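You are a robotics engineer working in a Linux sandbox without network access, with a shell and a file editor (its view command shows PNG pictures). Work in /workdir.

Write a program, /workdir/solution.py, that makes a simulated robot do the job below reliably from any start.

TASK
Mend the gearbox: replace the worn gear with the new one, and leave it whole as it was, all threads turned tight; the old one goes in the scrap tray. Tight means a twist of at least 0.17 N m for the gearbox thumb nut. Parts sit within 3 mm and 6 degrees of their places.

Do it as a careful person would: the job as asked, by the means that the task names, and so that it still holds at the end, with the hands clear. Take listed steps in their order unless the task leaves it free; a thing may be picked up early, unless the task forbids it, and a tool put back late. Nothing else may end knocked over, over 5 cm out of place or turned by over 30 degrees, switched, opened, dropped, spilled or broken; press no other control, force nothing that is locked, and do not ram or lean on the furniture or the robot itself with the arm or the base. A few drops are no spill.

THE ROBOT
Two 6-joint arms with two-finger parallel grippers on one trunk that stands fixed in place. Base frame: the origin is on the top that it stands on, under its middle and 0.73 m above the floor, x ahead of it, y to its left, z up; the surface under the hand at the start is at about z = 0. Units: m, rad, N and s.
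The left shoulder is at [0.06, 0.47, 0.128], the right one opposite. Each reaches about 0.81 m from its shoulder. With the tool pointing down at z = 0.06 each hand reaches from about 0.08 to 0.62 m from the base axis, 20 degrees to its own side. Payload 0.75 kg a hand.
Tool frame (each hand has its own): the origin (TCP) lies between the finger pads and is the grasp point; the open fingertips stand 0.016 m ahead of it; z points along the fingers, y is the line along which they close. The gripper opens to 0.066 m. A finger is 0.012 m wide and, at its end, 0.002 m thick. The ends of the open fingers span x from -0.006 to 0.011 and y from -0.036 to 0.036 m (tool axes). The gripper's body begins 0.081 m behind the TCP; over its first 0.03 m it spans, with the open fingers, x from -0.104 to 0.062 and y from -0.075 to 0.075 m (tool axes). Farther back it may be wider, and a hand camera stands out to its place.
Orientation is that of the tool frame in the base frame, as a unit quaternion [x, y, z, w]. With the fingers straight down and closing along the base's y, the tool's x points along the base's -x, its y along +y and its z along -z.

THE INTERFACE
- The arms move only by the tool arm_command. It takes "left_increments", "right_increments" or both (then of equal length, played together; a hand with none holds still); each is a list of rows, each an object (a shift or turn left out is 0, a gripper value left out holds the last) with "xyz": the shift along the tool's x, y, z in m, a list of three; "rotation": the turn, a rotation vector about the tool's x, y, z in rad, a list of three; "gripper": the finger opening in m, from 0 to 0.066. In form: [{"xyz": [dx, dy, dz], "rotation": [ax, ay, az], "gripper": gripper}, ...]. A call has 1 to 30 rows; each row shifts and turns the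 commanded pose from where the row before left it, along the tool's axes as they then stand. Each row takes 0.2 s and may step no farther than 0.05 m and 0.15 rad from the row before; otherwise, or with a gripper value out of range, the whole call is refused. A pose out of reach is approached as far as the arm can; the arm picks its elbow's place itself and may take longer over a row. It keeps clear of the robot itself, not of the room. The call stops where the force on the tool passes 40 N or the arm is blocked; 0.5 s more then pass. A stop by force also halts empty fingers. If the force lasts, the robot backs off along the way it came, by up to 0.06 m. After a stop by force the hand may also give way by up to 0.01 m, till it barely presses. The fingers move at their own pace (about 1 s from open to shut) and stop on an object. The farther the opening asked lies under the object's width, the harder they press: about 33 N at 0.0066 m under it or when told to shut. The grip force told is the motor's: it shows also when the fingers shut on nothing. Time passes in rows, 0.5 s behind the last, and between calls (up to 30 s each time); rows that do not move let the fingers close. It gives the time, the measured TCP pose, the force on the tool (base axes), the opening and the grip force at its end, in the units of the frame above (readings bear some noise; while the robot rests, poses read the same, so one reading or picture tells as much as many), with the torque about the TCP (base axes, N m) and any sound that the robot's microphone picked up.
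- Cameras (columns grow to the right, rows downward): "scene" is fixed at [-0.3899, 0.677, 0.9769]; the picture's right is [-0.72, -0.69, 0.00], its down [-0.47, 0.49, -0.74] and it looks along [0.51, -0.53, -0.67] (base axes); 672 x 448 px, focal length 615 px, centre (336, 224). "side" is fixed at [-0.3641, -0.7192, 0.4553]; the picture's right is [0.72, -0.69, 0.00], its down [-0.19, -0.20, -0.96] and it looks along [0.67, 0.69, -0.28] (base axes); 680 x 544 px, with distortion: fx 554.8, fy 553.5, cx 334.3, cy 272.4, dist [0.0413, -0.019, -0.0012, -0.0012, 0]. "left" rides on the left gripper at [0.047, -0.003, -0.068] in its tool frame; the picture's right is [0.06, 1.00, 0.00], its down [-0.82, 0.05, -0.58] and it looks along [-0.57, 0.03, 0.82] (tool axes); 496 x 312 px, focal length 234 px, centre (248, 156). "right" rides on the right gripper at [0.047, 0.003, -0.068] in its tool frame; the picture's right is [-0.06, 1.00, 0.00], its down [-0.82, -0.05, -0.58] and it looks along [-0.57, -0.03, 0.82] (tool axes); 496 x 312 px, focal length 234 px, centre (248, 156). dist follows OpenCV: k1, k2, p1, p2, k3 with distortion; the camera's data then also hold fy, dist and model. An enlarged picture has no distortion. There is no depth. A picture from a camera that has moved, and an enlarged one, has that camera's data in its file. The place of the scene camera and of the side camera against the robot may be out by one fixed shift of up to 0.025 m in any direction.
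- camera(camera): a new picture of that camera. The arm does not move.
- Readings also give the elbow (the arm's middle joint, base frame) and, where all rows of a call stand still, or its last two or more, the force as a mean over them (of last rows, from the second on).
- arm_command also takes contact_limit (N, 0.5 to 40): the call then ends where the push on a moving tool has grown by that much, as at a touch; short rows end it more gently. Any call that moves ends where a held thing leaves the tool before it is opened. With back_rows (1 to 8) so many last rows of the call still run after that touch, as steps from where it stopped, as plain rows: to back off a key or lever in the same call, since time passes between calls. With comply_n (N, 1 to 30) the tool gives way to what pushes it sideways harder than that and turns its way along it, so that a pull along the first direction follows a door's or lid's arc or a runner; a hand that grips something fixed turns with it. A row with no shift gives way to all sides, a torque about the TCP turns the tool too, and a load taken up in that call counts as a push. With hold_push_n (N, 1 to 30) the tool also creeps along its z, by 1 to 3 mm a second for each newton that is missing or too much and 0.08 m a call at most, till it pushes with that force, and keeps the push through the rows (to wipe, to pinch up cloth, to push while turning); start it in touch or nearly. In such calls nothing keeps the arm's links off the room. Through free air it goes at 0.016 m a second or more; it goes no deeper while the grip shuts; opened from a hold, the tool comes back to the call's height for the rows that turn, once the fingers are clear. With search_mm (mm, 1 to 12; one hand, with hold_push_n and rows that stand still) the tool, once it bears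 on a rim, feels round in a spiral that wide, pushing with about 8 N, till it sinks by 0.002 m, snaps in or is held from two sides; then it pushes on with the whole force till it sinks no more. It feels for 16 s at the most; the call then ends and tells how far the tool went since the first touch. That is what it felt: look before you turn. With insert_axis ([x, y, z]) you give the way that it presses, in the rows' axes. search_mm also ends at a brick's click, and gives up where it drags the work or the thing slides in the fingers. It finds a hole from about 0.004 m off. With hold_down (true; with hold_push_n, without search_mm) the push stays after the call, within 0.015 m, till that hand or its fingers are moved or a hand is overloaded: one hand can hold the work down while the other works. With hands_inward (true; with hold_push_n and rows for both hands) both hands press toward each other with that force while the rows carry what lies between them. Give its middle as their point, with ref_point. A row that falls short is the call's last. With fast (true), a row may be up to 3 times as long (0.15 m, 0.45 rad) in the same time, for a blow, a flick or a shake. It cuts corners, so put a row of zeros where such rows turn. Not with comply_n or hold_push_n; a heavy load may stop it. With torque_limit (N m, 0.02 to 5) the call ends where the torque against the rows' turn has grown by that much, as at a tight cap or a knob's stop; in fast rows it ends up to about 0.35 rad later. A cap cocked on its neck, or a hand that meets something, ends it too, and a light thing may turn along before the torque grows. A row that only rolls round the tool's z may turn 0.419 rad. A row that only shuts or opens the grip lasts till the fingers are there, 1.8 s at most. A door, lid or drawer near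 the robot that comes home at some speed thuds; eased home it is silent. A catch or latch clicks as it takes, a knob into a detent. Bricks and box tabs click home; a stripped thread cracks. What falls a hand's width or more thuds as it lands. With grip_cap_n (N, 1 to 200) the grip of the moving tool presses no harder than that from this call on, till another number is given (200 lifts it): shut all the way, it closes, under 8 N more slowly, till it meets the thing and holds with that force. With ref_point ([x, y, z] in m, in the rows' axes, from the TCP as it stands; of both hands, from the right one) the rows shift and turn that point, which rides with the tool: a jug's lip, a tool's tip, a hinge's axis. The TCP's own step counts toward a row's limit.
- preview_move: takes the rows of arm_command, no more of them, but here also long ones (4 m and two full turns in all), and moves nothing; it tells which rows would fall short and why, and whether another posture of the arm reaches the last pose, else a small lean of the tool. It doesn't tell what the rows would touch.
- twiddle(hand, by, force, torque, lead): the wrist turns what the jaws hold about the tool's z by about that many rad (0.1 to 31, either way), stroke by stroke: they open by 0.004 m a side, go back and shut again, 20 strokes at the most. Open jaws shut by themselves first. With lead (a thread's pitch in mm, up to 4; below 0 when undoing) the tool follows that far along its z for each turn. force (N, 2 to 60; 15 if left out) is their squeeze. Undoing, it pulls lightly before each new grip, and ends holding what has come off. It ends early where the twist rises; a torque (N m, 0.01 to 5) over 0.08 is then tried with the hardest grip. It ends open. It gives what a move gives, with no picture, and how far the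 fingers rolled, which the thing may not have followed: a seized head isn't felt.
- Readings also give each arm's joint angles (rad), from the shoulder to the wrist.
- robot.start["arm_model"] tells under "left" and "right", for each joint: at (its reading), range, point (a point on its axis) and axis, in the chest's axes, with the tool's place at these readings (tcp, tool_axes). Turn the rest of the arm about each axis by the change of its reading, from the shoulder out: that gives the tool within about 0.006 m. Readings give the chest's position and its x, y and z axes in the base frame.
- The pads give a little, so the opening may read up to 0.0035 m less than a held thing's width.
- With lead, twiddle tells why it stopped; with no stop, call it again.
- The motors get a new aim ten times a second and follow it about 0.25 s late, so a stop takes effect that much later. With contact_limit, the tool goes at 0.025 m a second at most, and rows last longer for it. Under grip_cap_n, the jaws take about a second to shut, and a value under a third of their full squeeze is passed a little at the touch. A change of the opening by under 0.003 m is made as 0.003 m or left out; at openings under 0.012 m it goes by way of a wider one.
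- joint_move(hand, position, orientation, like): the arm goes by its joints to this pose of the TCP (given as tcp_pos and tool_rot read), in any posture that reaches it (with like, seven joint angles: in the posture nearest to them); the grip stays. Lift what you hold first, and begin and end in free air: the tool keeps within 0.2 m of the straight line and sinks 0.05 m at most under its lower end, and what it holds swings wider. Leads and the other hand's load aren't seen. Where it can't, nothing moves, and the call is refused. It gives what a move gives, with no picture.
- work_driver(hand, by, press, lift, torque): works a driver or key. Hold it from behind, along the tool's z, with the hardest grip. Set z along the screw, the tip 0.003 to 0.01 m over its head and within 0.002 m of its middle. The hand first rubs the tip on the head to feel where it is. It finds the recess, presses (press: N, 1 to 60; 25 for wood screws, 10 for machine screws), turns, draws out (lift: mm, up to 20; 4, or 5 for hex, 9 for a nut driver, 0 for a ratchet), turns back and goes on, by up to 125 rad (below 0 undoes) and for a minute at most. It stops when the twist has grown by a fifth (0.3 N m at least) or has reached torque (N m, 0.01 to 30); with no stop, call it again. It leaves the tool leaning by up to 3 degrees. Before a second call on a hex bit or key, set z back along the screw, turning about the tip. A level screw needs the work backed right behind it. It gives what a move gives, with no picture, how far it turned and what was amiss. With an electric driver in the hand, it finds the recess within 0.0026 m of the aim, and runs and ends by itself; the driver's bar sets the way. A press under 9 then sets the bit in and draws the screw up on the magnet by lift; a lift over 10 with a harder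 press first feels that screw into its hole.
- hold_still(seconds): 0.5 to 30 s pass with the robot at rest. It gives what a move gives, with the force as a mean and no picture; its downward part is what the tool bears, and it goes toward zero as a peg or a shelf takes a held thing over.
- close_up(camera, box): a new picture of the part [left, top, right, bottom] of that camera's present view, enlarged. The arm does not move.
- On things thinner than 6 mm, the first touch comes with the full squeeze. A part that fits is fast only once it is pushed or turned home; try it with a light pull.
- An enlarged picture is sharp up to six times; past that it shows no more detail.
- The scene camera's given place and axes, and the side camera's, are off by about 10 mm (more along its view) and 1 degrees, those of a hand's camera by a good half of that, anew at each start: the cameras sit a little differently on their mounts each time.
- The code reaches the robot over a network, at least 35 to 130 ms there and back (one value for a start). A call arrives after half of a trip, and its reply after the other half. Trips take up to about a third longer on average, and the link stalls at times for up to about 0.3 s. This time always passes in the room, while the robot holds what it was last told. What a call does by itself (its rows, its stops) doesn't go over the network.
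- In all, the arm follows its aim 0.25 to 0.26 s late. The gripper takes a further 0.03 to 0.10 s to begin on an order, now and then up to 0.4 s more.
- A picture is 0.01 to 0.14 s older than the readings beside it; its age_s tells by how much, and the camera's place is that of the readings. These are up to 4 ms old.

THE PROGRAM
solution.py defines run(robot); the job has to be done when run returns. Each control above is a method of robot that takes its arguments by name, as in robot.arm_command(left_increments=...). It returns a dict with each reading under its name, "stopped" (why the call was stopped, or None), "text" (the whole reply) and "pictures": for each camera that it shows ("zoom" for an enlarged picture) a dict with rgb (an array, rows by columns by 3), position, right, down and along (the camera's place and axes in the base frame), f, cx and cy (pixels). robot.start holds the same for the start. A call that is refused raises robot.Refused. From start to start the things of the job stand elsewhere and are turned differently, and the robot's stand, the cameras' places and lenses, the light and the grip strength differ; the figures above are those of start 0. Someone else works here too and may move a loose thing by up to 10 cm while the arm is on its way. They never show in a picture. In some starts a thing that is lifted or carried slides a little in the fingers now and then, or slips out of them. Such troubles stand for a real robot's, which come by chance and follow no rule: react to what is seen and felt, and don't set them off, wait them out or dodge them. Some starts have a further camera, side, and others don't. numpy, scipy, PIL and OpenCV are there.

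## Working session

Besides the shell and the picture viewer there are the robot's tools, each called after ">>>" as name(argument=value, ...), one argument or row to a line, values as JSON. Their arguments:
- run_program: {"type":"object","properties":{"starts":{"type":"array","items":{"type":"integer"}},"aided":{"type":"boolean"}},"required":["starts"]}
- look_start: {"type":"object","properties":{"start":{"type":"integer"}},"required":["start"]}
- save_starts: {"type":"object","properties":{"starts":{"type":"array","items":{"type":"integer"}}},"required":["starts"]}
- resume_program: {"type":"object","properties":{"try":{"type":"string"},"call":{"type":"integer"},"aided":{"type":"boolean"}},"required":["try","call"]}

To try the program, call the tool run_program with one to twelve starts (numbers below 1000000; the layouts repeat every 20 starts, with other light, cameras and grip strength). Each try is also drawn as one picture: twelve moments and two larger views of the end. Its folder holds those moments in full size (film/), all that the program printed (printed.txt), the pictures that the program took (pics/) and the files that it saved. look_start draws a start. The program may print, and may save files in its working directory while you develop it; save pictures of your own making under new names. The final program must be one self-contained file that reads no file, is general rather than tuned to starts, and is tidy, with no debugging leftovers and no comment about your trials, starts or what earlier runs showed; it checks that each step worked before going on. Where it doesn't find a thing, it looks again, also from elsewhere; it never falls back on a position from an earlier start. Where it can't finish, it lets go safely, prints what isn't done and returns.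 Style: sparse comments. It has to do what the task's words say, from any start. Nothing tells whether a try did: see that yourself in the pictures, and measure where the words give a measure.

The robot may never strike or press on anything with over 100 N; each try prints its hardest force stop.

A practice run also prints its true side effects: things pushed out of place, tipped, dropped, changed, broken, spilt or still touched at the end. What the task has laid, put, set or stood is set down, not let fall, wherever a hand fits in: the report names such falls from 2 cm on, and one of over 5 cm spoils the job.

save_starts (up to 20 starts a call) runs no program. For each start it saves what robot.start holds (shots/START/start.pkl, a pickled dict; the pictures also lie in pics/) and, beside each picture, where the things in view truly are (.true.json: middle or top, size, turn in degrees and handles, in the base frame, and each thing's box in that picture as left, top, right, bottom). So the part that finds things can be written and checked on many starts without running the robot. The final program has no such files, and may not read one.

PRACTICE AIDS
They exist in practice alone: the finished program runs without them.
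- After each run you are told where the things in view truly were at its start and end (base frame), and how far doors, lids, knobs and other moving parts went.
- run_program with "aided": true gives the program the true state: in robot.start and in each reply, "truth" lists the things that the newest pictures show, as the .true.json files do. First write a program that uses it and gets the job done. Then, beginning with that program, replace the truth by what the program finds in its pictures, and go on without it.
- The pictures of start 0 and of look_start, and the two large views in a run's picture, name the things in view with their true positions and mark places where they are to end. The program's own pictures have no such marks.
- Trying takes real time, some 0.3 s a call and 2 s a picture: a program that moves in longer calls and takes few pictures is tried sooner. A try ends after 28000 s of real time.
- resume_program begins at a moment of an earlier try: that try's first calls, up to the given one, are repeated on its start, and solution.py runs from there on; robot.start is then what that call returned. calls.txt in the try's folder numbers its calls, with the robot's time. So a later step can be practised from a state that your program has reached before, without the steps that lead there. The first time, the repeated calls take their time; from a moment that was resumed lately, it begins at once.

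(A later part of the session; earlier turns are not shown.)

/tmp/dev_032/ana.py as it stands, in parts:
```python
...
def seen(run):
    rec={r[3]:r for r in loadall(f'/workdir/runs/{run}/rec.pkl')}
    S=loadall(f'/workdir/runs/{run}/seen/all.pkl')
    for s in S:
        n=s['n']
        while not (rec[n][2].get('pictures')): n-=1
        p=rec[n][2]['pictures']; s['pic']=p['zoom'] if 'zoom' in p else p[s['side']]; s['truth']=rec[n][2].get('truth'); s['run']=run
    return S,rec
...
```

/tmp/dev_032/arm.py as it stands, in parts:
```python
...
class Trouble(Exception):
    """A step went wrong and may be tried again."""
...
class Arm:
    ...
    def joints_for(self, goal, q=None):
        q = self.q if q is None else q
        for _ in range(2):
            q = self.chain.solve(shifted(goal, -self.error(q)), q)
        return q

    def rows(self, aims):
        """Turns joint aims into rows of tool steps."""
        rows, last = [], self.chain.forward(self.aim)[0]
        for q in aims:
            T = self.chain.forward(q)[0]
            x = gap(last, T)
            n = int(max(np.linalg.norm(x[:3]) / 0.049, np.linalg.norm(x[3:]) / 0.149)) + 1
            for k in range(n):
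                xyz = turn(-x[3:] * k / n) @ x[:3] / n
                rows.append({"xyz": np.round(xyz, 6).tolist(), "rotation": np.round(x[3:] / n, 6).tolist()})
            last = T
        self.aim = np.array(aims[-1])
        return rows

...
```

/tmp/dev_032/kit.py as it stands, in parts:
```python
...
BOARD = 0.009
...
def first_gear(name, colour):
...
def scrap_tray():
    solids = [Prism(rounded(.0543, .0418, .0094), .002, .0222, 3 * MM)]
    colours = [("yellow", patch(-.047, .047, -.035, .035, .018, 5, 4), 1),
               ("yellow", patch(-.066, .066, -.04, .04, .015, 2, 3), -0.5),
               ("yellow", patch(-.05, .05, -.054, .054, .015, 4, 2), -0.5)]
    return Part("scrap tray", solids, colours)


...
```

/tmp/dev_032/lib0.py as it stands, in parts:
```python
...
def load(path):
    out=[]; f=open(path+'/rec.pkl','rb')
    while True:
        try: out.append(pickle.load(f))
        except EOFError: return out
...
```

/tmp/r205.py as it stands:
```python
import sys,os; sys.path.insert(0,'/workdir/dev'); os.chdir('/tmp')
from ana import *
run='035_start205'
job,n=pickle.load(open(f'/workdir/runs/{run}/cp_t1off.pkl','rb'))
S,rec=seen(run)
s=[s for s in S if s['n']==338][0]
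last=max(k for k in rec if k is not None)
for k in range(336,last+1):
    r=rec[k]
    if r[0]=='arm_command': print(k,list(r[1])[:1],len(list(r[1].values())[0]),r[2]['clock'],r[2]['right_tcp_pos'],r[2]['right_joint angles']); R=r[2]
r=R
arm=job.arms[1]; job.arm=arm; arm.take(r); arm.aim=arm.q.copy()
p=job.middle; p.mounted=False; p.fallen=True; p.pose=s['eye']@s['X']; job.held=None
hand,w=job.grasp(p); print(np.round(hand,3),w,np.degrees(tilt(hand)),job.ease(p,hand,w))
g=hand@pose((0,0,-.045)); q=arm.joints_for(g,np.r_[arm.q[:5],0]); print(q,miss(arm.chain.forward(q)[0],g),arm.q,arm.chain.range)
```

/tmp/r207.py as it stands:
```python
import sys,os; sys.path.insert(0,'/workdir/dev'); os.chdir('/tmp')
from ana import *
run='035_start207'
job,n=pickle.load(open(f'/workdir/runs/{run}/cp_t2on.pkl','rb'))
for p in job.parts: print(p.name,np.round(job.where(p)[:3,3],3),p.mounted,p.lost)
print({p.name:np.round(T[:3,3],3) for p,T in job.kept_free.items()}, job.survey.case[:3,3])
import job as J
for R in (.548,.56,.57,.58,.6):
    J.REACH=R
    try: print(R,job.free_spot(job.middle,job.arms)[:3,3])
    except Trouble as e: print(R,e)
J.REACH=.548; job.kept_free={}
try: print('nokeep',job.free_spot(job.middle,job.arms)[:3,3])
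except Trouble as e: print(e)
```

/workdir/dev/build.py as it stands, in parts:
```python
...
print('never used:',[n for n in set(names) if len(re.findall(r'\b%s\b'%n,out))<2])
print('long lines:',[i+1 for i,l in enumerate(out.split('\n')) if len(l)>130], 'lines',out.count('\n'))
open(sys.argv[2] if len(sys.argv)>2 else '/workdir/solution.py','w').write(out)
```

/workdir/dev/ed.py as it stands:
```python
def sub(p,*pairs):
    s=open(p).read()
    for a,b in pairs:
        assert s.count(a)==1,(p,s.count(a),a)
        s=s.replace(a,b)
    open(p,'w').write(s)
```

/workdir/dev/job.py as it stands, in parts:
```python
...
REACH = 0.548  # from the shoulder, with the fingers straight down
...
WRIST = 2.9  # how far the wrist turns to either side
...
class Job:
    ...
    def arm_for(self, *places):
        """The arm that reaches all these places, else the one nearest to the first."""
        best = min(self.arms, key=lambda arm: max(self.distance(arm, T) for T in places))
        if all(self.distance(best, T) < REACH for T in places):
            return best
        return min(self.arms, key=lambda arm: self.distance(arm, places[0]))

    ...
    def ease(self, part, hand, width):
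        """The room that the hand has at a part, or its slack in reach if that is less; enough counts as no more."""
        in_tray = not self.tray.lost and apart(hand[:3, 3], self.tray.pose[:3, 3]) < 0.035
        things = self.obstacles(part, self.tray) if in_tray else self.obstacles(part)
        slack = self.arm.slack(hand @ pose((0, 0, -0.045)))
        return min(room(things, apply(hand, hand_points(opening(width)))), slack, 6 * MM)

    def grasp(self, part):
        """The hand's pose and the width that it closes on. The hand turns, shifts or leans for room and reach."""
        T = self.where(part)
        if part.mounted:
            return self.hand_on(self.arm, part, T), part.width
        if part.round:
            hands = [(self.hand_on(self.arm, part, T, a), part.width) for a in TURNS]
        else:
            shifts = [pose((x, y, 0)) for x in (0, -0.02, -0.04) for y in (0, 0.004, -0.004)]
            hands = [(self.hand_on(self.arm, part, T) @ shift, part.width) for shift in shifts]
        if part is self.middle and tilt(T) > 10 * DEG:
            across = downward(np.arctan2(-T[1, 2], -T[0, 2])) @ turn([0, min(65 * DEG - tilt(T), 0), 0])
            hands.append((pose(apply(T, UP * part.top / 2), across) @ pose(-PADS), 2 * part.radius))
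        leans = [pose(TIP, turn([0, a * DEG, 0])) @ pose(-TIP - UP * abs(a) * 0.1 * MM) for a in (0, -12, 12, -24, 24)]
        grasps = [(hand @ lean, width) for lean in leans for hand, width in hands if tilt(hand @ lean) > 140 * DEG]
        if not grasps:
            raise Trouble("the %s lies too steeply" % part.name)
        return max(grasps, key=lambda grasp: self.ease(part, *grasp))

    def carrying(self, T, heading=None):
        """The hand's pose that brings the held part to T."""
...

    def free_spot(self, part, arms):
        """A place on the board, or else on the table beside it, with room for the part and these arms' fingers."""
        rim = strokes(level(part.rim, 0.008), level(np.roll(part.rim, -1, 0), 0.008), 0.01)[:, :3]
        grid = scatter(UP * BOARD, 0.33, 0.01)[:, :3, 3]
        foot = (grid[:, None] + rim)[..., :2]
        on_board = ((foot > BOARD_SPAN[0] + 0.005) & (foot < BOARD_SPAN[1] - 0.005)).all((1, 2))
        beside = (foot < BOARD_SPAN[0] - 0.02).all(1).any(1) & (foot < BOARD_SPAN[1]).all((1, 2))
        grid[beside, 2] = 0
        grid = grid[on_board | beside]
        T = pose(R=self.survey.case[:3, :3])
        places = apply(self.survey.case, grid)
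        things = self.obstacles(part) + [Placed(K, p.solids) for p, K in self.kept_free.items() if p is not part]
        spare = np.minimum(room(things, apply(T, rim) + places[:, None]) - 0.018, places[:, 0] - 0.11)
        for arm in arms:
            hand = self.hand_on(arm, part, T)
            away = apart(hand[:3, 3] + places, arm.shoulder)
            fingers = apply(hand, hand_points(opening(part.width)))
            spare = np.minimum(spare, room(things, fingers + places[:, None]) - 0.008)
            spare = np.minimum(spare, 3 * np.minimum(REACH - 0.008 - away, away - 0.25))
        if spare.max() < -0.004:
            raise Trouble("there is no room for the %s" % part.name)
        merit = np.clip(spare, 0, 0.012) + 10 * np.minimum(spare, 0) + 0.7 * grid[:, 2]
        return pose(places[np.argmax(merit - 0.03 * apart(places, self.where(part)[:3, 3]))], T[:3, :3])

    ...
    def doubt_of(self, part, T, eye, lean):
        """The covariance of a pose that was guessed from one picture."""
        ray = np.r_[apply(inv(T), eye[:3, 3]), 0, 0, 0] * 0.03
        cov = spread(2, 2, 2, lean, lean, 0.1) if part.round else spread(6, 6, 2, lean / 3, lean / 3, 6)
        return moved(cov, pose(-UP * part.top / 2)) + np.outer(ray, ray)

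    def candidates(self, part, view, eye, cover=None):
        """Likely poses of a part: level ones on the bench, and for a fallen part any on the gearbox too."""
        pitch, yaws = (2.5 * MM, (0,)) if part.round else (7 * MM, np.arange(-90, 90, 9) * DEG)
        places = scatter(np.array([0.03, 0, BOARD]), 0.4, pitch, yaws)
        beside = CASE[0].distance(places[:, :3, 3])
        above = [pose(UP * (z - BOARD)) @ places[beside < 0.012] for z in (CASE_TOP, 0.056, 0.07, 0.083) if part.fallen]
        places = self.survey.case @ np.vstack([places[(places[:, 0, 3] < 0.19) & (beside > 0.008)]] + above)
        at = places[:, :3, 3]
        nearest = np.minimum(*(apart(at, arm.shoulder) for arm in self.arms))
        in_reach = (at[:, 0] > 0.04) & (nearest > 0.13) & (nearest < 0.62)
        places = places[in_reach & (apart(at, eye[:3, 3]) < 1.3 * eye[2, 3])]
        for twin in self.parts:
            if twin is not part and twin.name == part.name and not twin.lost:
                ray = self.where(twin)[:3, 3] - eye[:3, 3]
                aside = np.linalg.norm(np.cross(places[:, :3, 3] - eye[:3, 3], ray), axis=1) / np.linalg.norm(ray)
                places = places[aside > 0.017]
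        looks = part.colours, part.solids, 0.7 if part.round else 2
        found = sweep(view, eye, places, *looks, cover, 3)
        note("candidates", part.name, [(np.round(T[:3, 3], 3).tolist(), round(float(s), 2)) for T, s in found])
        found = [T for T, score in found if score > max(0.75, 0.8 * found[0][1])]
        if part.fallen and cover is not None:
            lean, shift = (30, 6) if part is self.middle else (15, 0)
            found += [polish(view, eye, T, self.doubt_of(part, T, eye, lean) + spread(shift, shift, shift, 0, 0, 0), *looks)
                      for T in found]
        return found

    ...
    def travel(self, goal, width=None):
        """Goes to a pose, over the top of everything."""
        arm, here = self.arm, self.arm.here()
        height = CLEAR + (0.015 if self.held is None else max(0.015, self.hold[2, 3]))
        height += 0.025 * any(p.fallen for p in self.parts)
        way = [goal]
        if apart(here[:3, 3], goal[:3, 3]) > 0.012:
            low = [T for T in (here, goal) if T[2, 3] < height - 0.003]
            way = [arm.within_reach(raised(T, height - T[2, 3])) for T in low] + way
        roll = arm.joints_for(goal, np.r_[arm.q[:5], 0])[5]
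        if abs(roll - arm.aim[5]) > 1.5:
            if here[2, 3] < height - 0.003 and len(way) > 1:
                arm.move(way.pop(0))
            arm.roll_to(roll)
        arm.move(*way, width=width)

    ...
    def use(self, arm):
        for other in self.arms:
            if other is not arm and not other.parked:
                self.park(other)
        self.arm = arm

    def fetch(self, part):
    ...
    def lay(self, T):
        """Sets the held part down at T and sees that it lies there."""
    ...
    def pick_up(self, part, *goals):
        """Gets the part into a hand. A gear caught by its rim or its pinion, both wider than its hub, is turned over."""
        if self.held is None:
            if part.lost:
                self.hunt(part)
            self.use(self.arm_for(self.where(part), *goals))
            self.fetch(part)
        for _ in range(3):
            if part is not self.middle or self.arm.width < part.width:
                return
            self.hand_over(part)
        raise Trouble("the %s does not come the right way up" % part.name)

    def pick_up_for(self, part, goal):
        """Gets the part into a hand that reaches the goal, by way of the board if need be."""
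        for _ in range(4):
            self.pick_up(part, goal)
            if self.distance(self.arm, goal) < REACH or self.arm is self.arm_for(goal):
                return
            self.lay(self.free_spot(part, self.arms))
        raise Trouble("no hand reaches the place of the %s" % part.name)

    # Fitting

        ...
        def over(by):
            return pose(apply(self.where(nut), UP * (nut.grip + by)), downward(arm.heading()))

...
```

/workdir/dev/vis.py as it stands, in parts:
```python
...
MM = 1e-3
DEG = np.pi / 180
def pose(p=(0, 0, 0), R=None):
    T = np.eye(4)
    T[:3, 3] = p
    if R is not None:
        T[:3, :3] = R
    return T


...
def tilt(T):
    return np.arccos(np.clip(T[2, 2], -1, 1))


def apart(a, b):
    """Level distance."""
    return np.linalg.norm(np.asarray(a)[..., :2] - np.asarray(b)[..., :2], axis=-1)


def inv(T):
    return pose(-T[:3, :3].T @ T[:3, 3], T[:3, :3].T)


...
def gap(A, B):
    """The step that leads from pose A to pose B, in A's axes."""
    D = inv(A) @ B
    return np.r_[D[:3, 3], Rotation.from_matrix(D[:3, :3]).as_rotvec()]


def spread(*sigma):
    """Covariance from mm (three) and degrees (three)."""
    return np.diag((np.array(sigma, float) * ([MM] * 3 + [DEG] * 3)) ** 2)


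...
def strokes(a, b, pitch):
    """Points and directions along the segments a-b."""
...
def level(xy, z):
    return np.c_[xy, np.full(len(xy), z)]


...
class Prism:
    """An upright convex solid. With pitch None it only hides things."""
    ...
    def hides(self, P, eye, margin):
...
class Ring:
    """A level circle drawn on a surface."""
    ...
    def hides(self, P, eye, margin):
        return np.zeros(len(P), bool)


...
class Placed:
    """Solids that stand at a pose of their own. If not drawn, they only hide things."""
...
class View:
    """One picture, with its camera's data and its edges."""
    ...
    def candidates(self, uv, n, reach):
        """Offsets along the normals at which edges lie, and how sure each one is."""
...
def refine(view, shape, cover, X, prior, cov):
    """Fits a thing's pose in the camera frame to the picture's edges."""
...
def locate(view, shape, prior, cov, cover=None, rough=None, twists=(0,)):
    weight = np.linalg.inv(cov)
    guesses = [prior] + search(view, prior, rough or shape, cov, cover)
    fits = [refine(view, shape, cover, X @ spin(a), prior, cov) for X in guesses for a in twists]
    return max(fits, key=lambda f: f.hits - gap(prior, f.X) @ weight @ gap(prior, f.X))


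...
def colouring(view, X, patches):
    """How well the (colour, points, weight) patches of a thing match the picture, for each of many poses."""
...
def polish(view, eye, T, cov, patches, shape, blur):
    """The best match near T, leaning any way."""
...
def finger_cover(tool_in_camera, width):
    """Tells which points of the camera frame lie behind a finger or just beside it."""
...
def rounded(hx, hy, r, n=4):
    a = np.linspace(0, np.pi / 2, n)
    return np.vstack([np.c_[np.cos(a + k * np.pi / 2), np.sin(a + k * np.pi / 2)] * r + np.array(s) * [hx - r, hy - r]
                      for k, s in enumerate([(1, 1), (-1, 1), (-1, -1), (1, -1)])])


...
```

View /workdir/view/m.png

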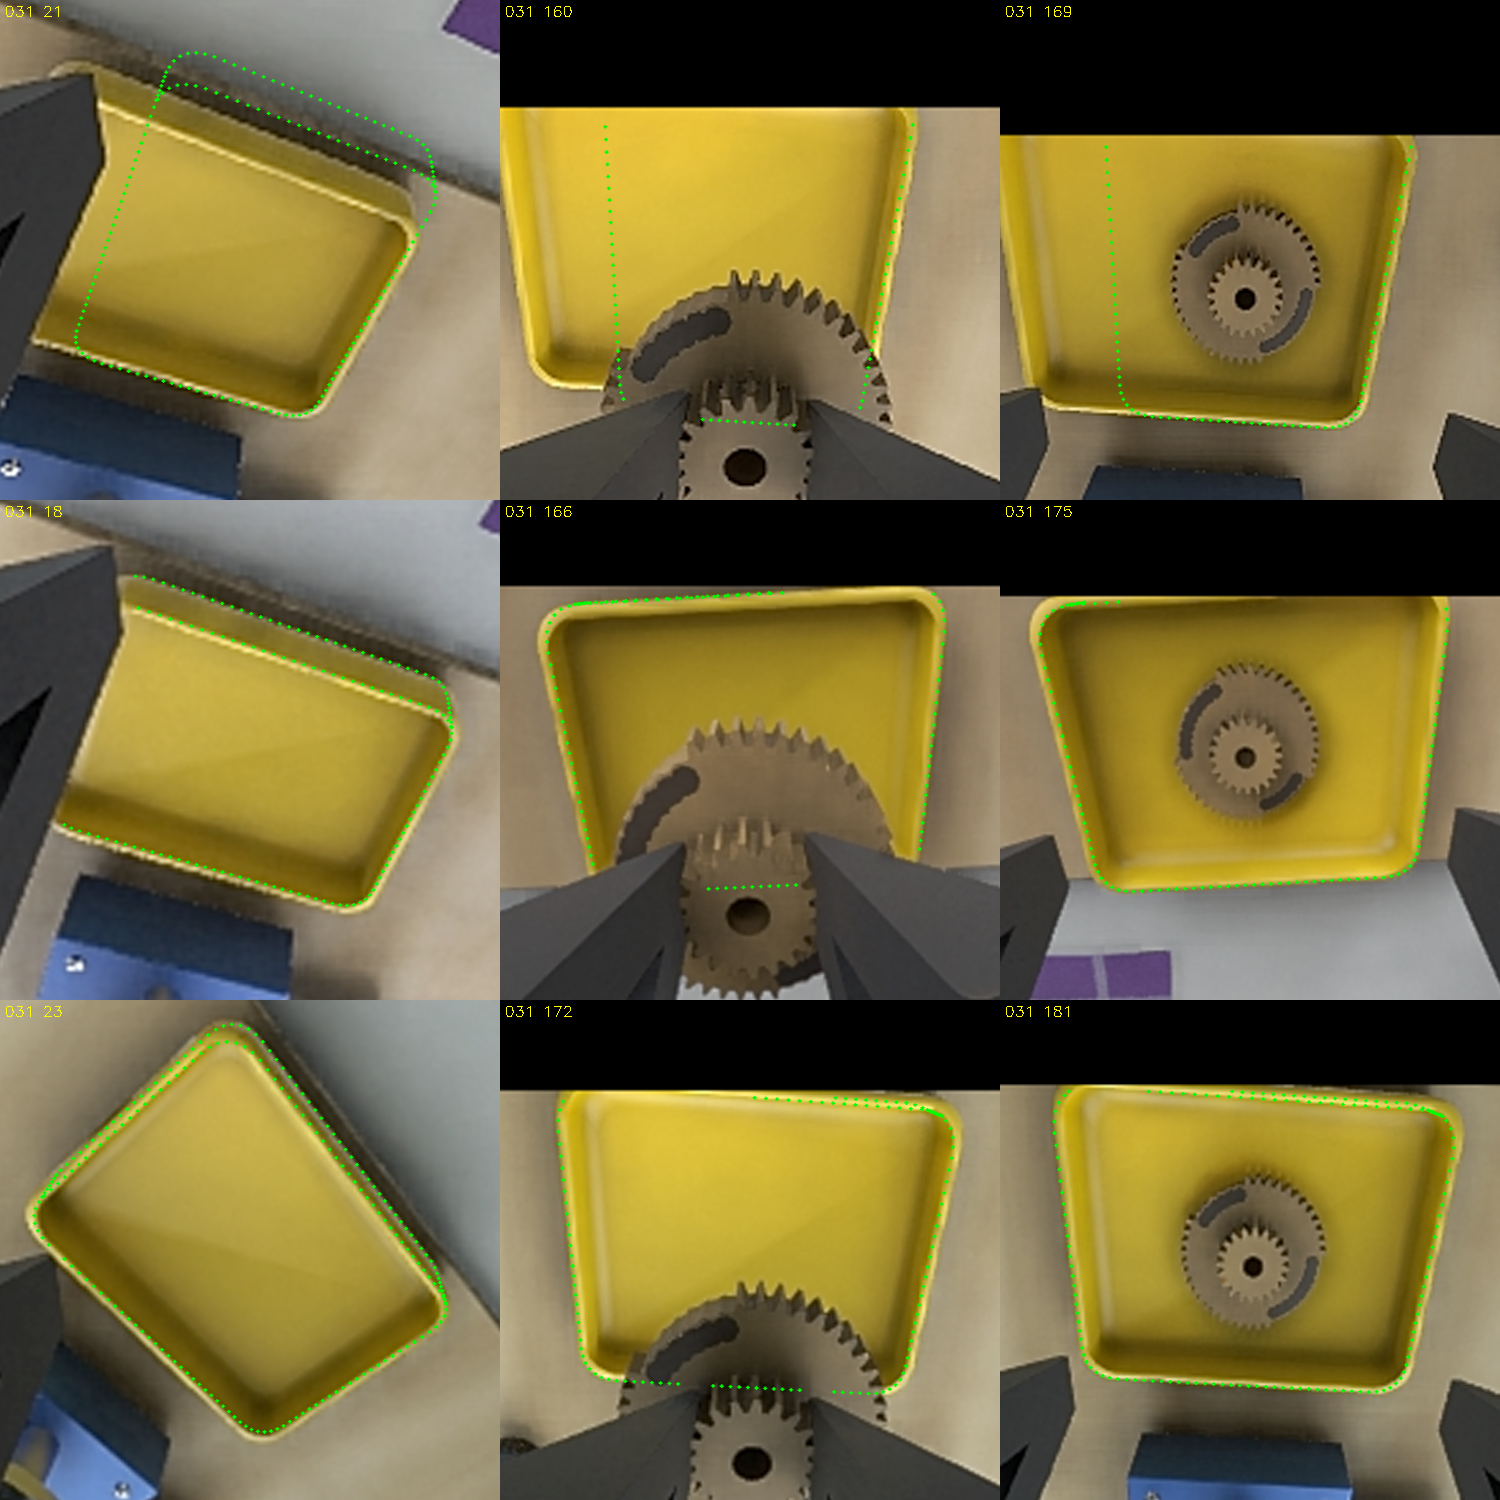

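```bash
cd /workdir; cat > /tmp/tr2.py <<'E'
import sys,os,glob; sys.path.insert(0,'/workdir/dev'); os.chdir('/tmp')
from ana import *
out=[]
for d in sorted(glob.glob('/workdir/runs/0*_start*')):
    run=d.split('/')[-1]
    if run[:3] not in('024','026','028','029','031','035') or not os.path.exists(d+'/seen/all.pkl'): continue
    S,rec=seen(run)
    for k,s in enumerate([s for s in S if s['part']=='scrap tray']):
        s['k']=k; out.append(s)
pickle.dump(out,open('/tmp/trays.pkl','wb')); print(len(out))
E
time python3 /tmp/tr2.py; grep -h -m1 -E "see  .*scrap" runs/0{19,24,26,28,29,31,35}_*/log.txt | awk '{print $5}' | sort -n | tr '\n' ' '; cat runs/032_start411/printed.txt
```

```text
190
0.45 0.47 0.66 0.68 0.69 0.69 0.72 0.72 0.72 0.72 0.73 0.73 0.73 0.73 0.74 0.74 0.74 0.74 0.74 0.74 0.74 0.74 0.74 0.75 0.75 0.75 0.75 0.75 0.75 0.76 0.76 0.76 0.76 0.76 0.76 0.77 0.77 0.77 0.77 0.78 0.78 0.78 0.78 0.78 0.78 0.78 0.79 0.79 0.79 0.79 0.80 0.80 0.80 0.80 0.81 0.81 0.81 0.81 0.81 0.82 0.82 0.82 0.82 0.83 0.83 0.83 0.83 0.83 0.83 0.84 0.84 0.84 0.84 0.84 0.84 0.85 0.85 0.85 0.86 0.86 0.87 0.87 0.88 0.88 Trying again: the scrap tray is not where it was
The gearbox is mended.
real	0m7.472s
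user	0m3.842s
sys	0m2.776s
```

```bash
cd /workdir; cat > /tmp/tr3.py <<'E'
import sys,os,glob; sys.path.insert(0,'/workdir/dev'); os.chdir('/tmp')
from ana import *
S=pickle.load(open('/tmp/trays.pkl','rb'))
def tr(s,name): 
    return [np.array(o['centre']) for o in (s['truth'] or []) if o['name']==name]
for s in S: s['v']=View(s['pic'])
def test(shape,label):
    R={0:[],1:[],2:[]}
    for s in S[::1]:
        if not tr(s,'scrap tray'): continue
        T0=s['eye']@s['X']; P=s['case']@pose((0,.178,BOARD))
        if apart(T0[:3,3],P[:3,3])>.02: continue
        X=inv(s['eye'])@P; cov=spread(5,5,5,1.5,1.5,2)
        f=refine(s['v'],shape,finger_cover(s['fingers'],s['width']),X,X,cov)
        R[min(s['k'],2)].append(np.r_[gap(P,s['eye']@f.X)[:3]*1e3,f.share])
    print(label,*[(np.round(np.median(r,0),2),np.round(np.std(r,0),1)) for r in R.values()],sep='\n   ')
def loop(hx,hy,r,z): 
    R=Ring(.01,0); xy=rounded(hx,hy,r); R.samples=strokes(level(xy,z),level(np.roll(xy,-1,0),z),3*MM); return R
test(scrap_tray().solids,'old')
for o,i in ((0.000,.0025),(.0005,.0025),(.0005,.002),(0,.002)):
    test([Prism(rounded(.055+o,.0425+o,.0094),.002,.0215,3*MM),loop(.055-i,.0425-i,.007,.0215)],f'{o} {i}')
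E
time python3 /tmp/tr3.py
```

```text
old
   (array([ 0.67, -2.67, -5.14,  0.77]), array([1.3, 2.2, 2.5, 0.1]))
   (array([-0.34, -1.15, -3.15,  0.65]), array([0.8, 1.8, 2.4, 0.1]))
   (array([-0.22, -0.39, -2.83,  0.84]), array([0.9, 1.6, 2.1, 0.1]))
0.0 0.0025
   (array([ 0.93, -2.9 , -2.3 ,  0.65]), array([0.9, 1.8, 1.6, 0.1]))
   (array([ 0.4 , -0.33, -1.87,  0.54]), array([0.7, 1.8, 1. , 0.1]))
   (array([ 0.43, -0.36, -1.69,  0.75]), array([0.7, 0.9, 1. , 0.1]))
0.0005 0.0025
   (array([ 1.6 , -3.76, -3.77,  0.7 ]), array([1. , 2.1, 1.3, 0.1]))
   (array([ 0.42, -0.52, -2.9 ,  0.53]), array([0.7, 1.8, 1. , 0.1]))
   (array([ 0.52, -0.52, -2.73,  0.7 ]), array([0.7, 0.9, 0.8, 0.1]))
0.0005 0.002
   (array([ 1.73, -4.07, -4.35,  0.65]), array([1.1, 2.3, 1.6, 0.1]))
   (array([ 0.42, -0.3 , -3.64,  0.55]), array([0.7, 1.8, 1. , 0.1]))
   (array([ 0.47, -0.54, -3.35,  0.75]), array([0.7, 0.9, 1. , 0.1]))
0 0.002
   (array([ 1.14, -3.2 , -3.59,  0.58]), array([1.1, 2.1, 2.2, 0.1]))
   (array([ 0.33, -0.54, -2.56,  0.49]), array([0.7, 1.9, 1.1, 0.1]))
   (array([ 0.41, -0.39, -2.32,  0.66]), array([0.7, 0.9, 1.1, 0.1]))
real	0m12.622s
user	0m11.808s
sys	0m0.936s
```

```bash
cd /workdir; python3 - <<'E'
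s=open('/tmp/tr3.py').read()
s=s[:s.index("test(scrap_tray")]+'''
for o,i,z,foot in ((0,.003,.021,1),(-.0005,.003,.021,1),(0,.003,.0205,1),(0,.0025,.0205,1),(0,.003,.0205,0),(0,.0035,.0205,0)):
    test([Prism(rounded(.055+o,.0425+o,.0094),.002,z,3*MM,foot=foot),loop(.055-i,.0425-i,.007,z)],f'{o} {i} {z} {foot}')
'''
open('/tmp/tr3.py','w').write(s)
E
time python3 /tmp/tr3.py
```

```text
0 0.003 0.021 1
   (array([ 0.77, -2.34, -0.98,  0.69]), array([0.8, 1.6, 1.2, 0.1]))
   (array([ 0.38, -0.33, -0.63,  0.53]), array([0.7, 1.7, 0.9, 0.1]))
   (array([ 0.49, -0.31, -0.49,  0.69]), array([0.7, 0.9, 0.8, 0.1]))
-0.0005 0.003 0.021 1
   (array([ 0.32, -1.27,  0.44,  0.64]), array([0.8, 1.3, 1.6, 0.1]))
   (array([ 0.37, -0.38,  0.39,  0.54]), array([0.7, 1.6, 1. , 0.1]))
   (array([ 0.38, -0.33,  0.53,  0.76]), array([0.7, 0.9, 0.9, 0.1]))
0 0.003 0.0205 1
   (array([ 0.67, -2.11, -0.37,  0.69]), array([0.8, 1.5, 1.2, 0.1]))
   (array([ 0.38, -0.34, -0.12,  0.53]), array([0.6, 1.7, 0.9, 0.1]))
   (array([ 0.5 , -0.3 ,  0.01,  0.69]), array([0.7, 0.9, 0.8, 0.1]))
0 0.0025 0.0205 1
   (array([ 0.83, -2.47, -1.05,  0.63]), array([0.9, 1.7, 1.7, 0.1]))
   (array([ 0.39, -0.42, -0.88,  0.55]), array([0.7, 1.8, 1. , 0.1]))
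   (array([ 0.43, -0.35, -0.7 ,  0.76]), array([0.7, 0.9, 1. , 0.1]))
0 0.003 0.0205 0
   (array([ 0.63, -2.29, -0.59,  0.68]), array([0.7, 1.3, 1.1, 0.1]))
   (array([ 0.37, -0.34, -0.15,  0.52]), array([0.6, 1.7, 0.9, 0.1]))
   (array([ 0.5 , -0.48,  0.06,  0.7 ]), array([0.7, 0.8, 0.9, 0.1]))
0 0.0035 0.0205 0
   (array([ 0.59, -1.82,  0.33,  0.67]), array([0.8, 1.2, 1.1, 0.1]))
   (array([ 0.42, -0.31,  0.45,  0.41]), array([0.6, 1.6, 0.9, 0.1]))
   (array([ 0.54, -0.33,  0.53,  0.54]), array([0.7, 0.8, 0.8, 0.1]))
real	0m13.974s
user	0m12.783s
sys	0m1.372s
```

```bash
cd /workdir; python3 - <<'E'
import sys; sys.path.insert(0,'dev')
from ed import sub
sub('dev/kit.py',("""    solids = [Prism(rounded(.0543, .0418, .0094), .002, .0222, 3 * MM)]
""","""    solids = [Prism(rounded(.0546, .0421, .0094), .002, .021, 3 * MM)]
    solids += [Prism(rounded(.052, .0395, .007), .0209, .021, 3 * MM, foot=False)]
"""))
E
cat > /tmp/tr4.py <<'E'
import sys,os,glob; sys.path.insert(0,'/workdir/dev'); os.chdir('/tmp')
from ana import *
import devlog, job as J
J.note=lambda *a:None
S=[s for s in pickle.load(open('/tmp/trays.pkl','rb')) if s['k']==0]
job,n=pickle.load(open('/workdir/runs/031_start193/cp_1.pkl','rb')); job.tray=t=scrap_tray(); job.parts[-1]=t
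for s in S[int(sys.argv[1])::2]:
    v=View(s['pic']); job.survey.case=s['case']; cover=finger_cover(s['fingers'],s['width']); P=s['case']@pose((0,.178,BOARD)); o=[]
    for T in job.candidates(t,v,s['eye'],cover):
        f=locate(v,t.exact,inv(s['eye'])@T,job.doubt_of(t,T,s['eye'],10),cover,t.rough)
        g=gap(P,s['eye']@f.X); o.append('%.2f col %.2f %s yaw %.0f'%(f.share,colouring(v,f.X[None],t.colours)[0],np.round(g[:3]*1e3),g[5]/DEG))
    print(s['run'],*o,sep=' | ')
E
(python3 /tmp/tr4.py 0 > /tmp/o0 & python3 /tmp/tr4.py 1 > /tmp/o1; wait); cat /tmp/o0 /tmp/o1 | sort -k3,3n | awk 'NR<=22 || NR%6==0' | cut -c1-170
```

```text
035_start211 | 0.37 col 0.74 [ -8.  14. -16.] yaw 87 | 0.27 col 0.60 [-18.  -1.  -5.] yaw -87
029_start170 | 0.42 col 0.43 [ 4. -3. -7.] yaw 1
028_start171 | 0.43 col 1.00 [-1. -0.  2.] yaw 0
035_start216 | 0.45 col 0.61 [-0. -0.  2.] yaw 1
028_start165 | 0.47 col 0.65 [-1.  3.  0.] yaw -0
029_start173 | 0.47 col 0.98 [ 0. -5. -5.] yaw -1
035_start215 | 0.47 col 0.51 [ 1. -1. -2.] yaw -0
028_start148 | 0.51 col 0.60 [ 3. -4. -5.] yaw 0
024_start126 | 0.52 col 0.67 [-0. -4. -1.] yaw -1
031_start198 | 0.53 col 0.85 [ 2. -3. -4.] yaw 0
024_start123 | 0.54 col 0.54 [ 2. -5. -3.] yaw 0
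026_start130 | 0.54 col 0.70 [ 2. -3. -2.] yaw -0
028_start130 | 0.54 col 0.73 [ 1. -2. -1.] yaw -0
031_start188 | 0.54 col 0.47 [ 1. -4. -3.] yaw -0
029_start175 | 0.55 col 0.66 [ 1. -1.  0.] yaw -1
029_start179 | 0.55 col 0.55 [-1. -1.  1.] yaw -1
035_start206 | 0.56 col 0.47 [-0. -3. -1.] yaw -0
035_start209 | 0.56 col 0.40 [ 1. -4. -3.] yaw -0
028_start163 | 0.57 col 0.72 [ 2. -5. -3.] yaw 0
035_start208 | 0.57 col 0.79 [ 1. -3. -2.] yaw -0
035_start212 | 0.57 col 0.50 [-0. -2.  0.] yaw -0
028_start166 | 0.58 col 0.50 [-1. -2.  0.] yaw -0
029_start178 | 0.59 col 0.59 [ 1. -3. -2.] yaw -0
024_start111 | 0.64 col 0.64 [ 0. -2. -0.] yaw 0
026_start143 | 0.65 col 0.95 [ 1. -3.  1.] yaw 0
026_start125 | 0.68 col 0.70 [-0. -1.  0.] yaw -1
026_start128 | 0.69 col 0.98 [ 1. -2. -0.] yaw 0
029_start174 | 0.70 col 0.94 [ 1. -1.  1.] yaw 0
028_start161 | 0.72 col 0.53 [ 0. -2. -1.] yaw -0
028_start169 | 0.76 col 0.92 [ 2. -3. -2.] yaw 0
029_start181 | 0.87 col 0.60 [ 0. -0.  2.] yaw -0 | 0.83 col 0.60 [ 0. -1.  2.] yaw -0
```

```bash
cd /workdir; grep 193 /tmp/o0 /tmp/o1; cat > /tmp/tr5.py <<'E'
import sys,os,glob; sys.path.insert(0,'/workdir/dev'); os.chdir('/tmp')
from ana import *
S=[s for s in pickle.load(open('/tmp/trays.pkl','rb')) if s['k']>0]
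t=scrap_tray(); w=first_gear('w','brown'); R=[]
for s in S[int(sys.argv[1])::2]:
    v=View(s['pic']); fc=finger_cover(s['fingers'],s['width']); P=s['case']@pose((0,.178,BOARD))
    if apart((s['eye']@s['X'])[:3,3],P[:3,3])>.02: continue
    th=[Placed(s['mount']@pose((0,0,w.grip),np.diag([-1.,1,-1])),w.solids,False)] if s['width']<.03 else []
    cover=lambda Q:np.any([fc(Q)]+[x.hides(Q,np.zeros(3),0) for x in th],0)
    f=locate(v,t.exact,inv(s['eye'])@P@pose((.002,-.003,-.002)),spread(5,5,5,1.5,1.5,2),cover,t.rough)
    print('%.2f'%f.share,int(f.hits),s['run'],s['k'],np.round(gap(P,s['eye']@f.X)[:3]*1e3,1),'%.2f'%(colouring(v,f.X[None],t.colours[:1])[0]))
E
(python3 /tmp/tr5.py 0 > /tmp/o0 & python3 /tmp/tr5.py 1 > /tmp/o1; wait); cat /tmp/o0 /tmp/o1 | sort -n | awk 'NR<=12 || NR%8==0' | cut -c1-170
```

```text
/tmp/o1:031_start193 | 0.82 col 0.79 [ 1. -2. -1.] yaw 0
0.51 106 028_start169 1 [-0.  -2.  -0.3] 0.72
0.52 114 024_start137 1 [-0.7 -1.1  0.5] 0.70
0.53 87 028_start171 2 [ 0.4 -0.7  1.8] 0.65
0.55 120 024_start120 1 [-0.2 -1.5  0.7] 0.65
0.55 98 024_start133 1 [ 0.4 -1.4 -0.6] 0.78
0.57 107 031_start195 1 [ 0.8 -0.4 -0.7] 0.81
0.57 110 026_start135 1 [-0.6 -0.7  0. ] 0.66
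0.57 110 028_start167 2 [-0.3 -1.6  1.5] 0.80
0.57 80 026_start143 1 [-0.8 -1.6  0.1] 0.70
0.57 86 026_start128 1 [ 1.2 -1.1 -0.1] 0.55
0.57 86 029_start179 1 [ 0.3 -1.9 -1.4] 0.78
0.58 129 024_start122 1 [ 2.5 -3.6 -2.6] 0.70
0.60 112 026_start127 2 [-0.2 -1.3  1.7] 0.80
0.62 136 026_start140 1 [-0.2 -0.7  0.5] 0.77
0.63 179 029_start174 2 [ 0.3 -0.3  2.4] 0.90
0.66 67 029_start173 1 [ 0.3 -0.2 -0.4] 0.66
0.70 200 024_start123 2 [1.3 0.8 0.8] 0.85
0.73 79 026_start127 1 [-0.  -1.   2.1] 0.59
0.75 64 031_start197 1 [ 1.6 -1.2 -0. ] 0.39
0.78 114 031_start191 1 [-0.6 -0.8  0.9] 0.66
0.80 73 028_start160 1 [ 0.2 -0.8  0.9] 0.39
0.81 136 029_start172 2 [0.8 0.2 0.4] 0.80
0.81 84 029_start172 1 [ 0.9 -0.2  0.2] 0.65
0.83 132 031_start198 2 [ 1.  -0.4 -0.2] 0.65
0.85 141 028_start161 2 [ 0.7 -0.7 -0.4] 0.74
```

```bash
cd /workdir; python3 - <<'E'
import sys; sys.path.insert(0,'dev')
from ed import sub
sub('dev/job.py',
("""        grasps = [(hand @ lean, width) for lean in leans for hand, width in hands if tilt(hand @ lean) > 140 * DEG]
        if not grasps:
            raise Trouble("the %s lies too steeply" % part.name)
        return max(grasps, key=lambda grasp: self.ease(part, *grasp))
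""","""        grasps = [(hand @ lean, width) for lean in leans for hand, width in hands if tilt(hand @ lean) > 140 * DEG]
        for hand, width in sorted(grasps, key=lambda grasp: -self.ease(part, *grasp)):
            if abs(self.arm.roll_for(hand)) < WRIST:
                return hand, width
        raise Trouble("the %s lies too awkwardly" % part.name)
"""),
("""        roll = arm.joints_for(goal, np.r_[arm.q[:5], 0])[5]
""","""        roll = arm.roll_for(goal)
"""),
("""    def free_spot(self, part, arms):
        \"\"\"A place on the board, or else on the table beside it, with room for the part and these arms' fingers.\"\"\"
""","""    def free_spot(self, part, arms, stretch=0.0):
        \"\"\"A place on the board, or else on the table beside it, with room for the part and these arms' fingers.

        Where two arms share no such place, the one that is to take the part may stretch for it.
        \"\"\"
"""),
("""            spare = np.minimum(spare, 3 * np.minimum(REACH - 0.008 - away, away - 0.25))
        if spare.max() < -0.004:
""","""            reach = REACH - 0.008 + stretch * (arm is not self.arm)
            spare = np.minimum(spare, 3 * np.minimum(reach - away, away - 0.25))
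        if spare.max() < -0.004:
            if len(arms) > 1 and stretch < 0.05:
                return self.free_spot(part, arms, stretch + 0.02)
"""),
("""            self.lay(self.free_spot(part, self.arms))
        raise""","""            self.lay(self.free_spot(part, self.arms))
            self.use(self.arm_for(goal))
            self.fetch(part)
        raise"""),
("""            lean, shift = (30, 6) if part is self.middle else (15, 0)
            found += [polish(view, eye, T, self.doubt_of(part, T, eye, lean) + spread(shift, shift, shift, 0, 0, 0), *looks)
                      for T in found]
""","""            lean, shift = (30, spread(6, 6, 6, 0, 0, 0)) if part is self.middle else (15, 0)
            found += [polish(view, eye, T, self.doubt_of(part, T, eye, lean) + shift, *looks) for T in found]
"""),
('''"""Gets the part into a hand. A gear caught by its rim or its pinion, both wider than its hub, is turned over."""''',
 '''"""Gets the part into a hand. A gear caught by its rim or pinion, both wider than its hub, is turned over."""'''),
)
sub('dev/arm.py',("""    def rows(self, aims):""","""    def roll_for(self, goal):
        return self.joints_for(goal, np.r_[self.q[:5], 0])[5]

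    def rows(self, aims):"""))
E
sed -i 's/len(l)>130/len(l)>120/' dev/build.py; python3 dev/build.py final /tmp/f.py; python3 /tmp/r205.py | tail -12 | head -6; python3 /tmp/r207.py | tail -6; time python3 dev/mock.py 2>&1 | cut -c1-220
```

```text
unused in edges {'eye'}
unused in hides {'margin', 'eye'}
never used: []
long lines: [] lines 1669
347 ['right_increments'] 9 534.5 [0.3515, -0.3986, 0.2199] [0.23, -0.164, 0.0, 1.784, 0.014, 1.569, -0.534]
348 ['right_increments'] 3 535.7 [0.3488, -0.3993, 0.2236] [0.239, -0.187, 0.0, 1.792, 0.002, 1.56, -0.532]
[[ 0.003 -0.999 -0.048  0.177]
 [-0.98   0.007 -0.199 -0.006]
 [ 0.199  0.048 -0.979  0.109]
 [ 0.     0.     0.     1.   ]] 0.016 168.19020523910544 0.006
0.548 [0.3263 0.0376 0.009 ]
0.56 [0.3263 0.0376 0.009 ]
0.57 [0.3262 0.0476 0.009 ]
0.58 [0.3263 0.0376 0.009 ]
0.6 [0.3059 0.0673 0.009 ]
nokeep [0.3263 0.0376 0.009 ]
The gearbox is mended.
0 t 561 calls 232 pics 113 far 0.536 room (np.float64(0.0151), 97, array([0.265, 0.155, 0.022])) short [] l:thumb(90,120) r:thumb(0,-149) l:bridge(150,90) l:middle(90,10) l:worn(0,178) r:new(90,-59)
The gearbox is mended.
1 t 551 calls 226 pics 108 far 0.518 room (np.float64(0.0232), 190, array([ 0.275, -0.165,  0.022])) short [] l:thumb(110,120) r:thumb(50,-149) r:bridge(110,-79) r:middle(-29,-159) l:worn(0,178)
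The gearbox is mended.
2 t 533 calls 222 pics 107 far 0.545 room (np.float64(0.0064), 241, array([0.175, 0.063, 0.036])) short [] r:thumb(40,-149) r:thumb(160,-199) r:bridge(100,-79) r:middle(150,60) r:worn(0,178)
The gearbox is mended.
3 t 552 calls 227 pics 108 far 0.518 room (np.float64(0.0218), 208, array([ 0.325, -0.113,  0.021])) short [] l:thumb(110,120) r:thumb(-89,-139) r:bridge(100,-79) r:middle(-9,-159) l:worn(0,178)
The gearbox is mended.
4 t 567 calls 233 pics 113 far 0.531 room (np.float64(0.0153), 100, array([0.265, 0.155, 0.024])) short [] l:thumb(90,120) r:thumb(0,-149) l:bridge(160,70) l:middle(100,180) l:worn(0,178) r:new(100,-49)
The gearbox is mended.
5 t 550 calls 224 pics 108 far 0.506 room (np.float64(0.0223), 449, array([ 0.255, -0.155,  0.025])) short [] l:thumb(110,140) r:thumb(80,-139) r:bridge(140,0) r:middle(0,-159) l:worn(0,178)
The gearbox is mended.
6 t 568 calls 235 pics 113 far 0.530 room (np.float64(0.0218), 206, array([ 0.425, -0.163,  0.021])) short [] l:thumb(110,160) r:thumb(40,-149) r:bridge(100,-79) r:middle(-39,-159) r:worn(-159,40) l:worn(0,178)
The gearbox is mended.
7 t 523 calls 220 pics 107 far 0.545 room (np.float64(0.0065), 234, array([0.175, 0.063, 0.036])) short [] r:thumb(90,20) r:thumb(90,-89) r:bridge(150,-19) r:middle(50,-159) r:worn(0,178)
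The gearbox is mended.
8 t 554 calls 230 pics 108 far 0.526 room (np.float64(0.022), 190, array([ 0.145, -0.205,  0.022])) short [] l:thumb(110,140) r:thumb(-79,-139) r:bridge(140,0) r:middle(0,-159) l:worn(0,178)
The gearbox is mended.
9 t 551 calls 226 pics 108 far 0.526 room (np.float64(0.0225), 449, array([ 0.145, -0.205,  0.025])) short [] l:thumb(110,140) r:thumb(-79,-139) r:bridge(140,0) r:middle(0,-159) l:worn(0,178)
The gearbox is mended.
10 t 566 calls 232 pics 113 far 0.536 room (np.float64(0.0153), 101, array([0.235, 0.125, 0.024])) short [] l:thumb(-89,90) r:thumb(0,-149) l:bridge(140,90) l:middle(-159,0) l:worn(0,178) r:new(-159,-89)
The gearbox is mended.
11 t 520 calls 219 pics 107 far 0.529 room (np.float64(0.0064), 233, array([0.275, 0.013, 0.036])) short [] r:thumb(-89,90) r:thumb(80,-139) r:bridge(140,30) r:middle(0,-159) r:worn(0,178)
The gearbox is mended.
12 t 546 calls 223 pics 108 far 0.536 room (np.float64(0.0218), 187, array([ 0.185, -0.155,  0.022])) short [] l:thumb(110,120) r:thumb(-89,-139) r:bridge(140,-39) r:middle(-9,-159) l:worn(0,178)
The gearbox is mended.
13 t 553 calls 226 pics 108 far 0.520 room (np.float64(0.0206), 192, array([ 0.255, -0.205,  0.022])) short [] l:thumb(110,190) r:thumb(80,-139) r:bridge(150,60) r:middle(0,-159) l:worn(0,178)
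The gearbox is mended.
14 t 521 calls 216 pics 107 far 0.546 room (np.float64(0.0066), 235, array([0.175, 0.063, 0.036])) short [] r:thumb(90,20) r:thumb(90,-89) r:bridge(150,-19) r:middle(50,-159) r:worn(0,178)
The gearbox is mended.
15 t 579 calls 238 pics 113 far 0.535 room (np.float64(0.0234), 187, array([ 0.325, -0.165,  0.024])) short [] l:thumb(110,120) r:thumb(0,-149) r:bridge(-89,0) r:middle(100,-69) l:worn(0,178) r:new(-159,-39)
The gearbox is mended.
16 t 552 calls 224 pics 108 far 0.504 room (np.float64(0.0207), 191, array([ 0.335, -0.215,  0.024])) short [] l:thumb(110,120) r:thumb(160,-199) r:bridge(100,-79) r:middle(0,-159) l:worn(0,178)
The gearbox is mended.
17 t 571 calls 235 pics 113 far 0.531 room (np.float64(0.0215), 189, array([ 0.385, -0.265,  0.024])) short [] l:thumb(110,160) r:thumb(60,-199) r:bridge(110,-79) r:middle(-69,-159) r:worn(-159,40) l:worn(0,178)
The gearbox is mended.
18 t 554 calls 228 pics 108 far 0.526 room (np.float64(0.0207), 192, array([ 0.385, -0.265,  0.024])) short [] l:thumb(110,120) r:thumb(160,-199) r:bridge(100,-79) r:middle(-19,-159) l:worn(0,178)
The gearbox is mended.
19 t 565 calls 233 pics 113 far 0.533 room (np.float64(0.0116), 273, array([ 0.196, -0.046,  0.032])) short [] l:thumb(-89,90) r:thumb(0,-149) l:bridge(150,30) l:middle(110,180) l:worn(0,178) r:new(-79,-79)
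real	3m10.159s
user	3m4.122s
sys	0m6.121s
```

```bash
cd /workdir; grep -c "gearbox is not where" runs/0{19,20,24,26,28,29,31,32}_*/printed.txt | grep -v ":0"; cat runs/032_start411/calls.txt | tail -5; python3 - <<'E'
import json,glob
import numpy as np
for n in list(range(20))+list(range(300,320)):
    try: T={o['name']:o for o in json.load(open(f'/workdir/shots/{n}/pics/000_scene.true.json'))['things']}
    except Exception as e: continue
    g=np.array(T['bearing bridge']['centre'])
    print(n,g[:2],T['bearing bridge']['yaw'],*[(k.split()[-1],np.round((np.array(T[k]['centre'])-g)[:2],3).tolist(),T[k].get('yaw')) for k in ('gearbox leaflet','scrap tray','new gear') if k in T], [k for k in T if 'gear' not in k and 'scrap' not in k and 'bridge' not in k])
    if n==19: break
E
```

```text
runs/020_start111/printed.txt:3
runs/020_start115/printed.txt:2
runs/026_start130/printed.txt:7
runs/028_start162/printed.txt:1
379 660.2 s arm_command
380 661.2 s arm_command
381 661.3 s camera
382 663.6 s arm_command
383 666.3 s arm_command
0 [0.175 0.035] -90.0 ('leaflet', [0.311, -0.009], -91.0) ('tray', [0.0, 0.178], -90.0) ('gear', [0.12, -0.213], 165.0) ['dust cloth']
1 [ 0.225 -0.015] -90.0 ('leaflet', [0.303, -0.01], -89.0) ('tray', [0.0, 0.178], -90.0) ('gear', [0.036, -0.211], 34.0) ['dust cloth']
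2 [ 0.175 -0.115] -90.0 ('leaflet', [0.306, -0.016], -88.0) ('tray', [0.0, 0.178], -90.0) ('gear', [0.092, -0.239], -6.0) ['dust cloth']
3 [ 0.225 -0.015] -90.0 ('leaflet', [0.3, 0.0], -90.0) ('tray', [0.0, 0.178], -90.0) ('gear', [0.048, -0.213], -110.0) ['dust cloth']
4 [0.175 0.035] -90.0 ('tray', [0.0, 0.178], -90.0) ('gear', [0.073, -0.243], 92.0) ['dust cloth']
5 [ 0.175 -0.015] -90.0 ('leaflet', [0.301, -0.019], -91.0) ('tray', [0.0, 0.178], -90.0) ('gear', [0.117, -0.197], 25.0) ['dust cloth']
6 [ 0.325 -0.065] -90.0 ('leaflet', [0.3, 0.008], -90.0) ('tray', [0.0, 0.178], -90.0) ('gear', [0.016, -0.218], 44.0) ['dust cloth']
7 [ 0.175 -0.115] -90.0 ('leaflet', [0.307, 0.018], -92.0) ('tray', [0.0, 0.178], -90.0) ('gear', [0.15, -0.184], -1.0) ['dust cloth']
8 [ 0.225 -0.065] -90.0 ('leaflet', [0.307, 0.002], -91.0) ('tray', [0.0, 0.178], -90.0) ('gear', [0.116, -0.191], 24.0) ['dust cloth']
9 [ 0.225 -0.065] -90.0 ('leaflet', [0.309, -0.013], -91.0) ('tray', [0.0, 0.178], -90.0) ('gear', [0.15, -0.173], -29.0) ['dust cloth']
10 [0.325 0.035] -90.0 ('leaflet', [0.311, 0.023], -90.0) ('tray', [0.0, 0.178], -90.0) ('gear', [0.149, -0.195], -100.0) ['dust cloth']
11 [ 0.275 -0.165] -90.0 ('leaflet', [0.304, -0.035], -88.0) ('gear', [0.149, -0.126], 83.0) ['dust cloth']
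12 [ 0.275 -0.015] -90.0 ('leaflet', [0.299, 0.023], -89.0) ('tray', [0.0, 0.178], -90.0) ('gear', [0.075, -0.178], 28.0) ['dust cloth']
13 [ 0.175 -0.065] -90.0 ('leaflet', [0.305, 0.002], -91.0) ('tray', [0.0, 0.178], -90.0) ('gear', [0.13, -0.097], -110.0) ['dust cloth']
14 [ 0.175 -0.115] -90.0 ('leaflet', [0.3, 0.002], -90.0) ('tray', [0.0, 0.178], -90.0) ('gear', [0.117, -0.188], 77.0) ['dust cloth']
15 [ 0.325 -0.015] -90.0 ('leaflet', [0.307, -0.015], -89.0) ('tray', [0.0, 0.178], -90.0) ('gear', [0.12, -0.168], 161.0) ['dust cloth']
16 [ 0.175 -0.015] -90.0 ('leaflet', [0.303, 0.011], -91.0) ('tray', [0.0, 0.178], -90.0) ('gear', [0.075, -0.232], -90.0) ['dust cloth']
17 [ 0.325 -0.065] -90.0 ('leaflet', [0.308, 0.021], -89.0) ('tray', [0.0, 0.178], -90.0) ('gear', [0.011, -0.151], -3.0) ['dust cloth']
18 [ 0.225 -0.065] -90.0 ('leaflet', [0.306, -0.004], -89.0) ('tray', [0.0, 0.178], -90.0) ('gear', [0.037, -0.217], 27.0) ['dust cloth']
19 [0.275 0.035] -90.0 ('leaflet', [0.3, -0.005], -91.0) ('tray', [0.0, 0.178], -90.0) ('gear', [0.139, -0.179], -44.0) ['dust cloth']
```

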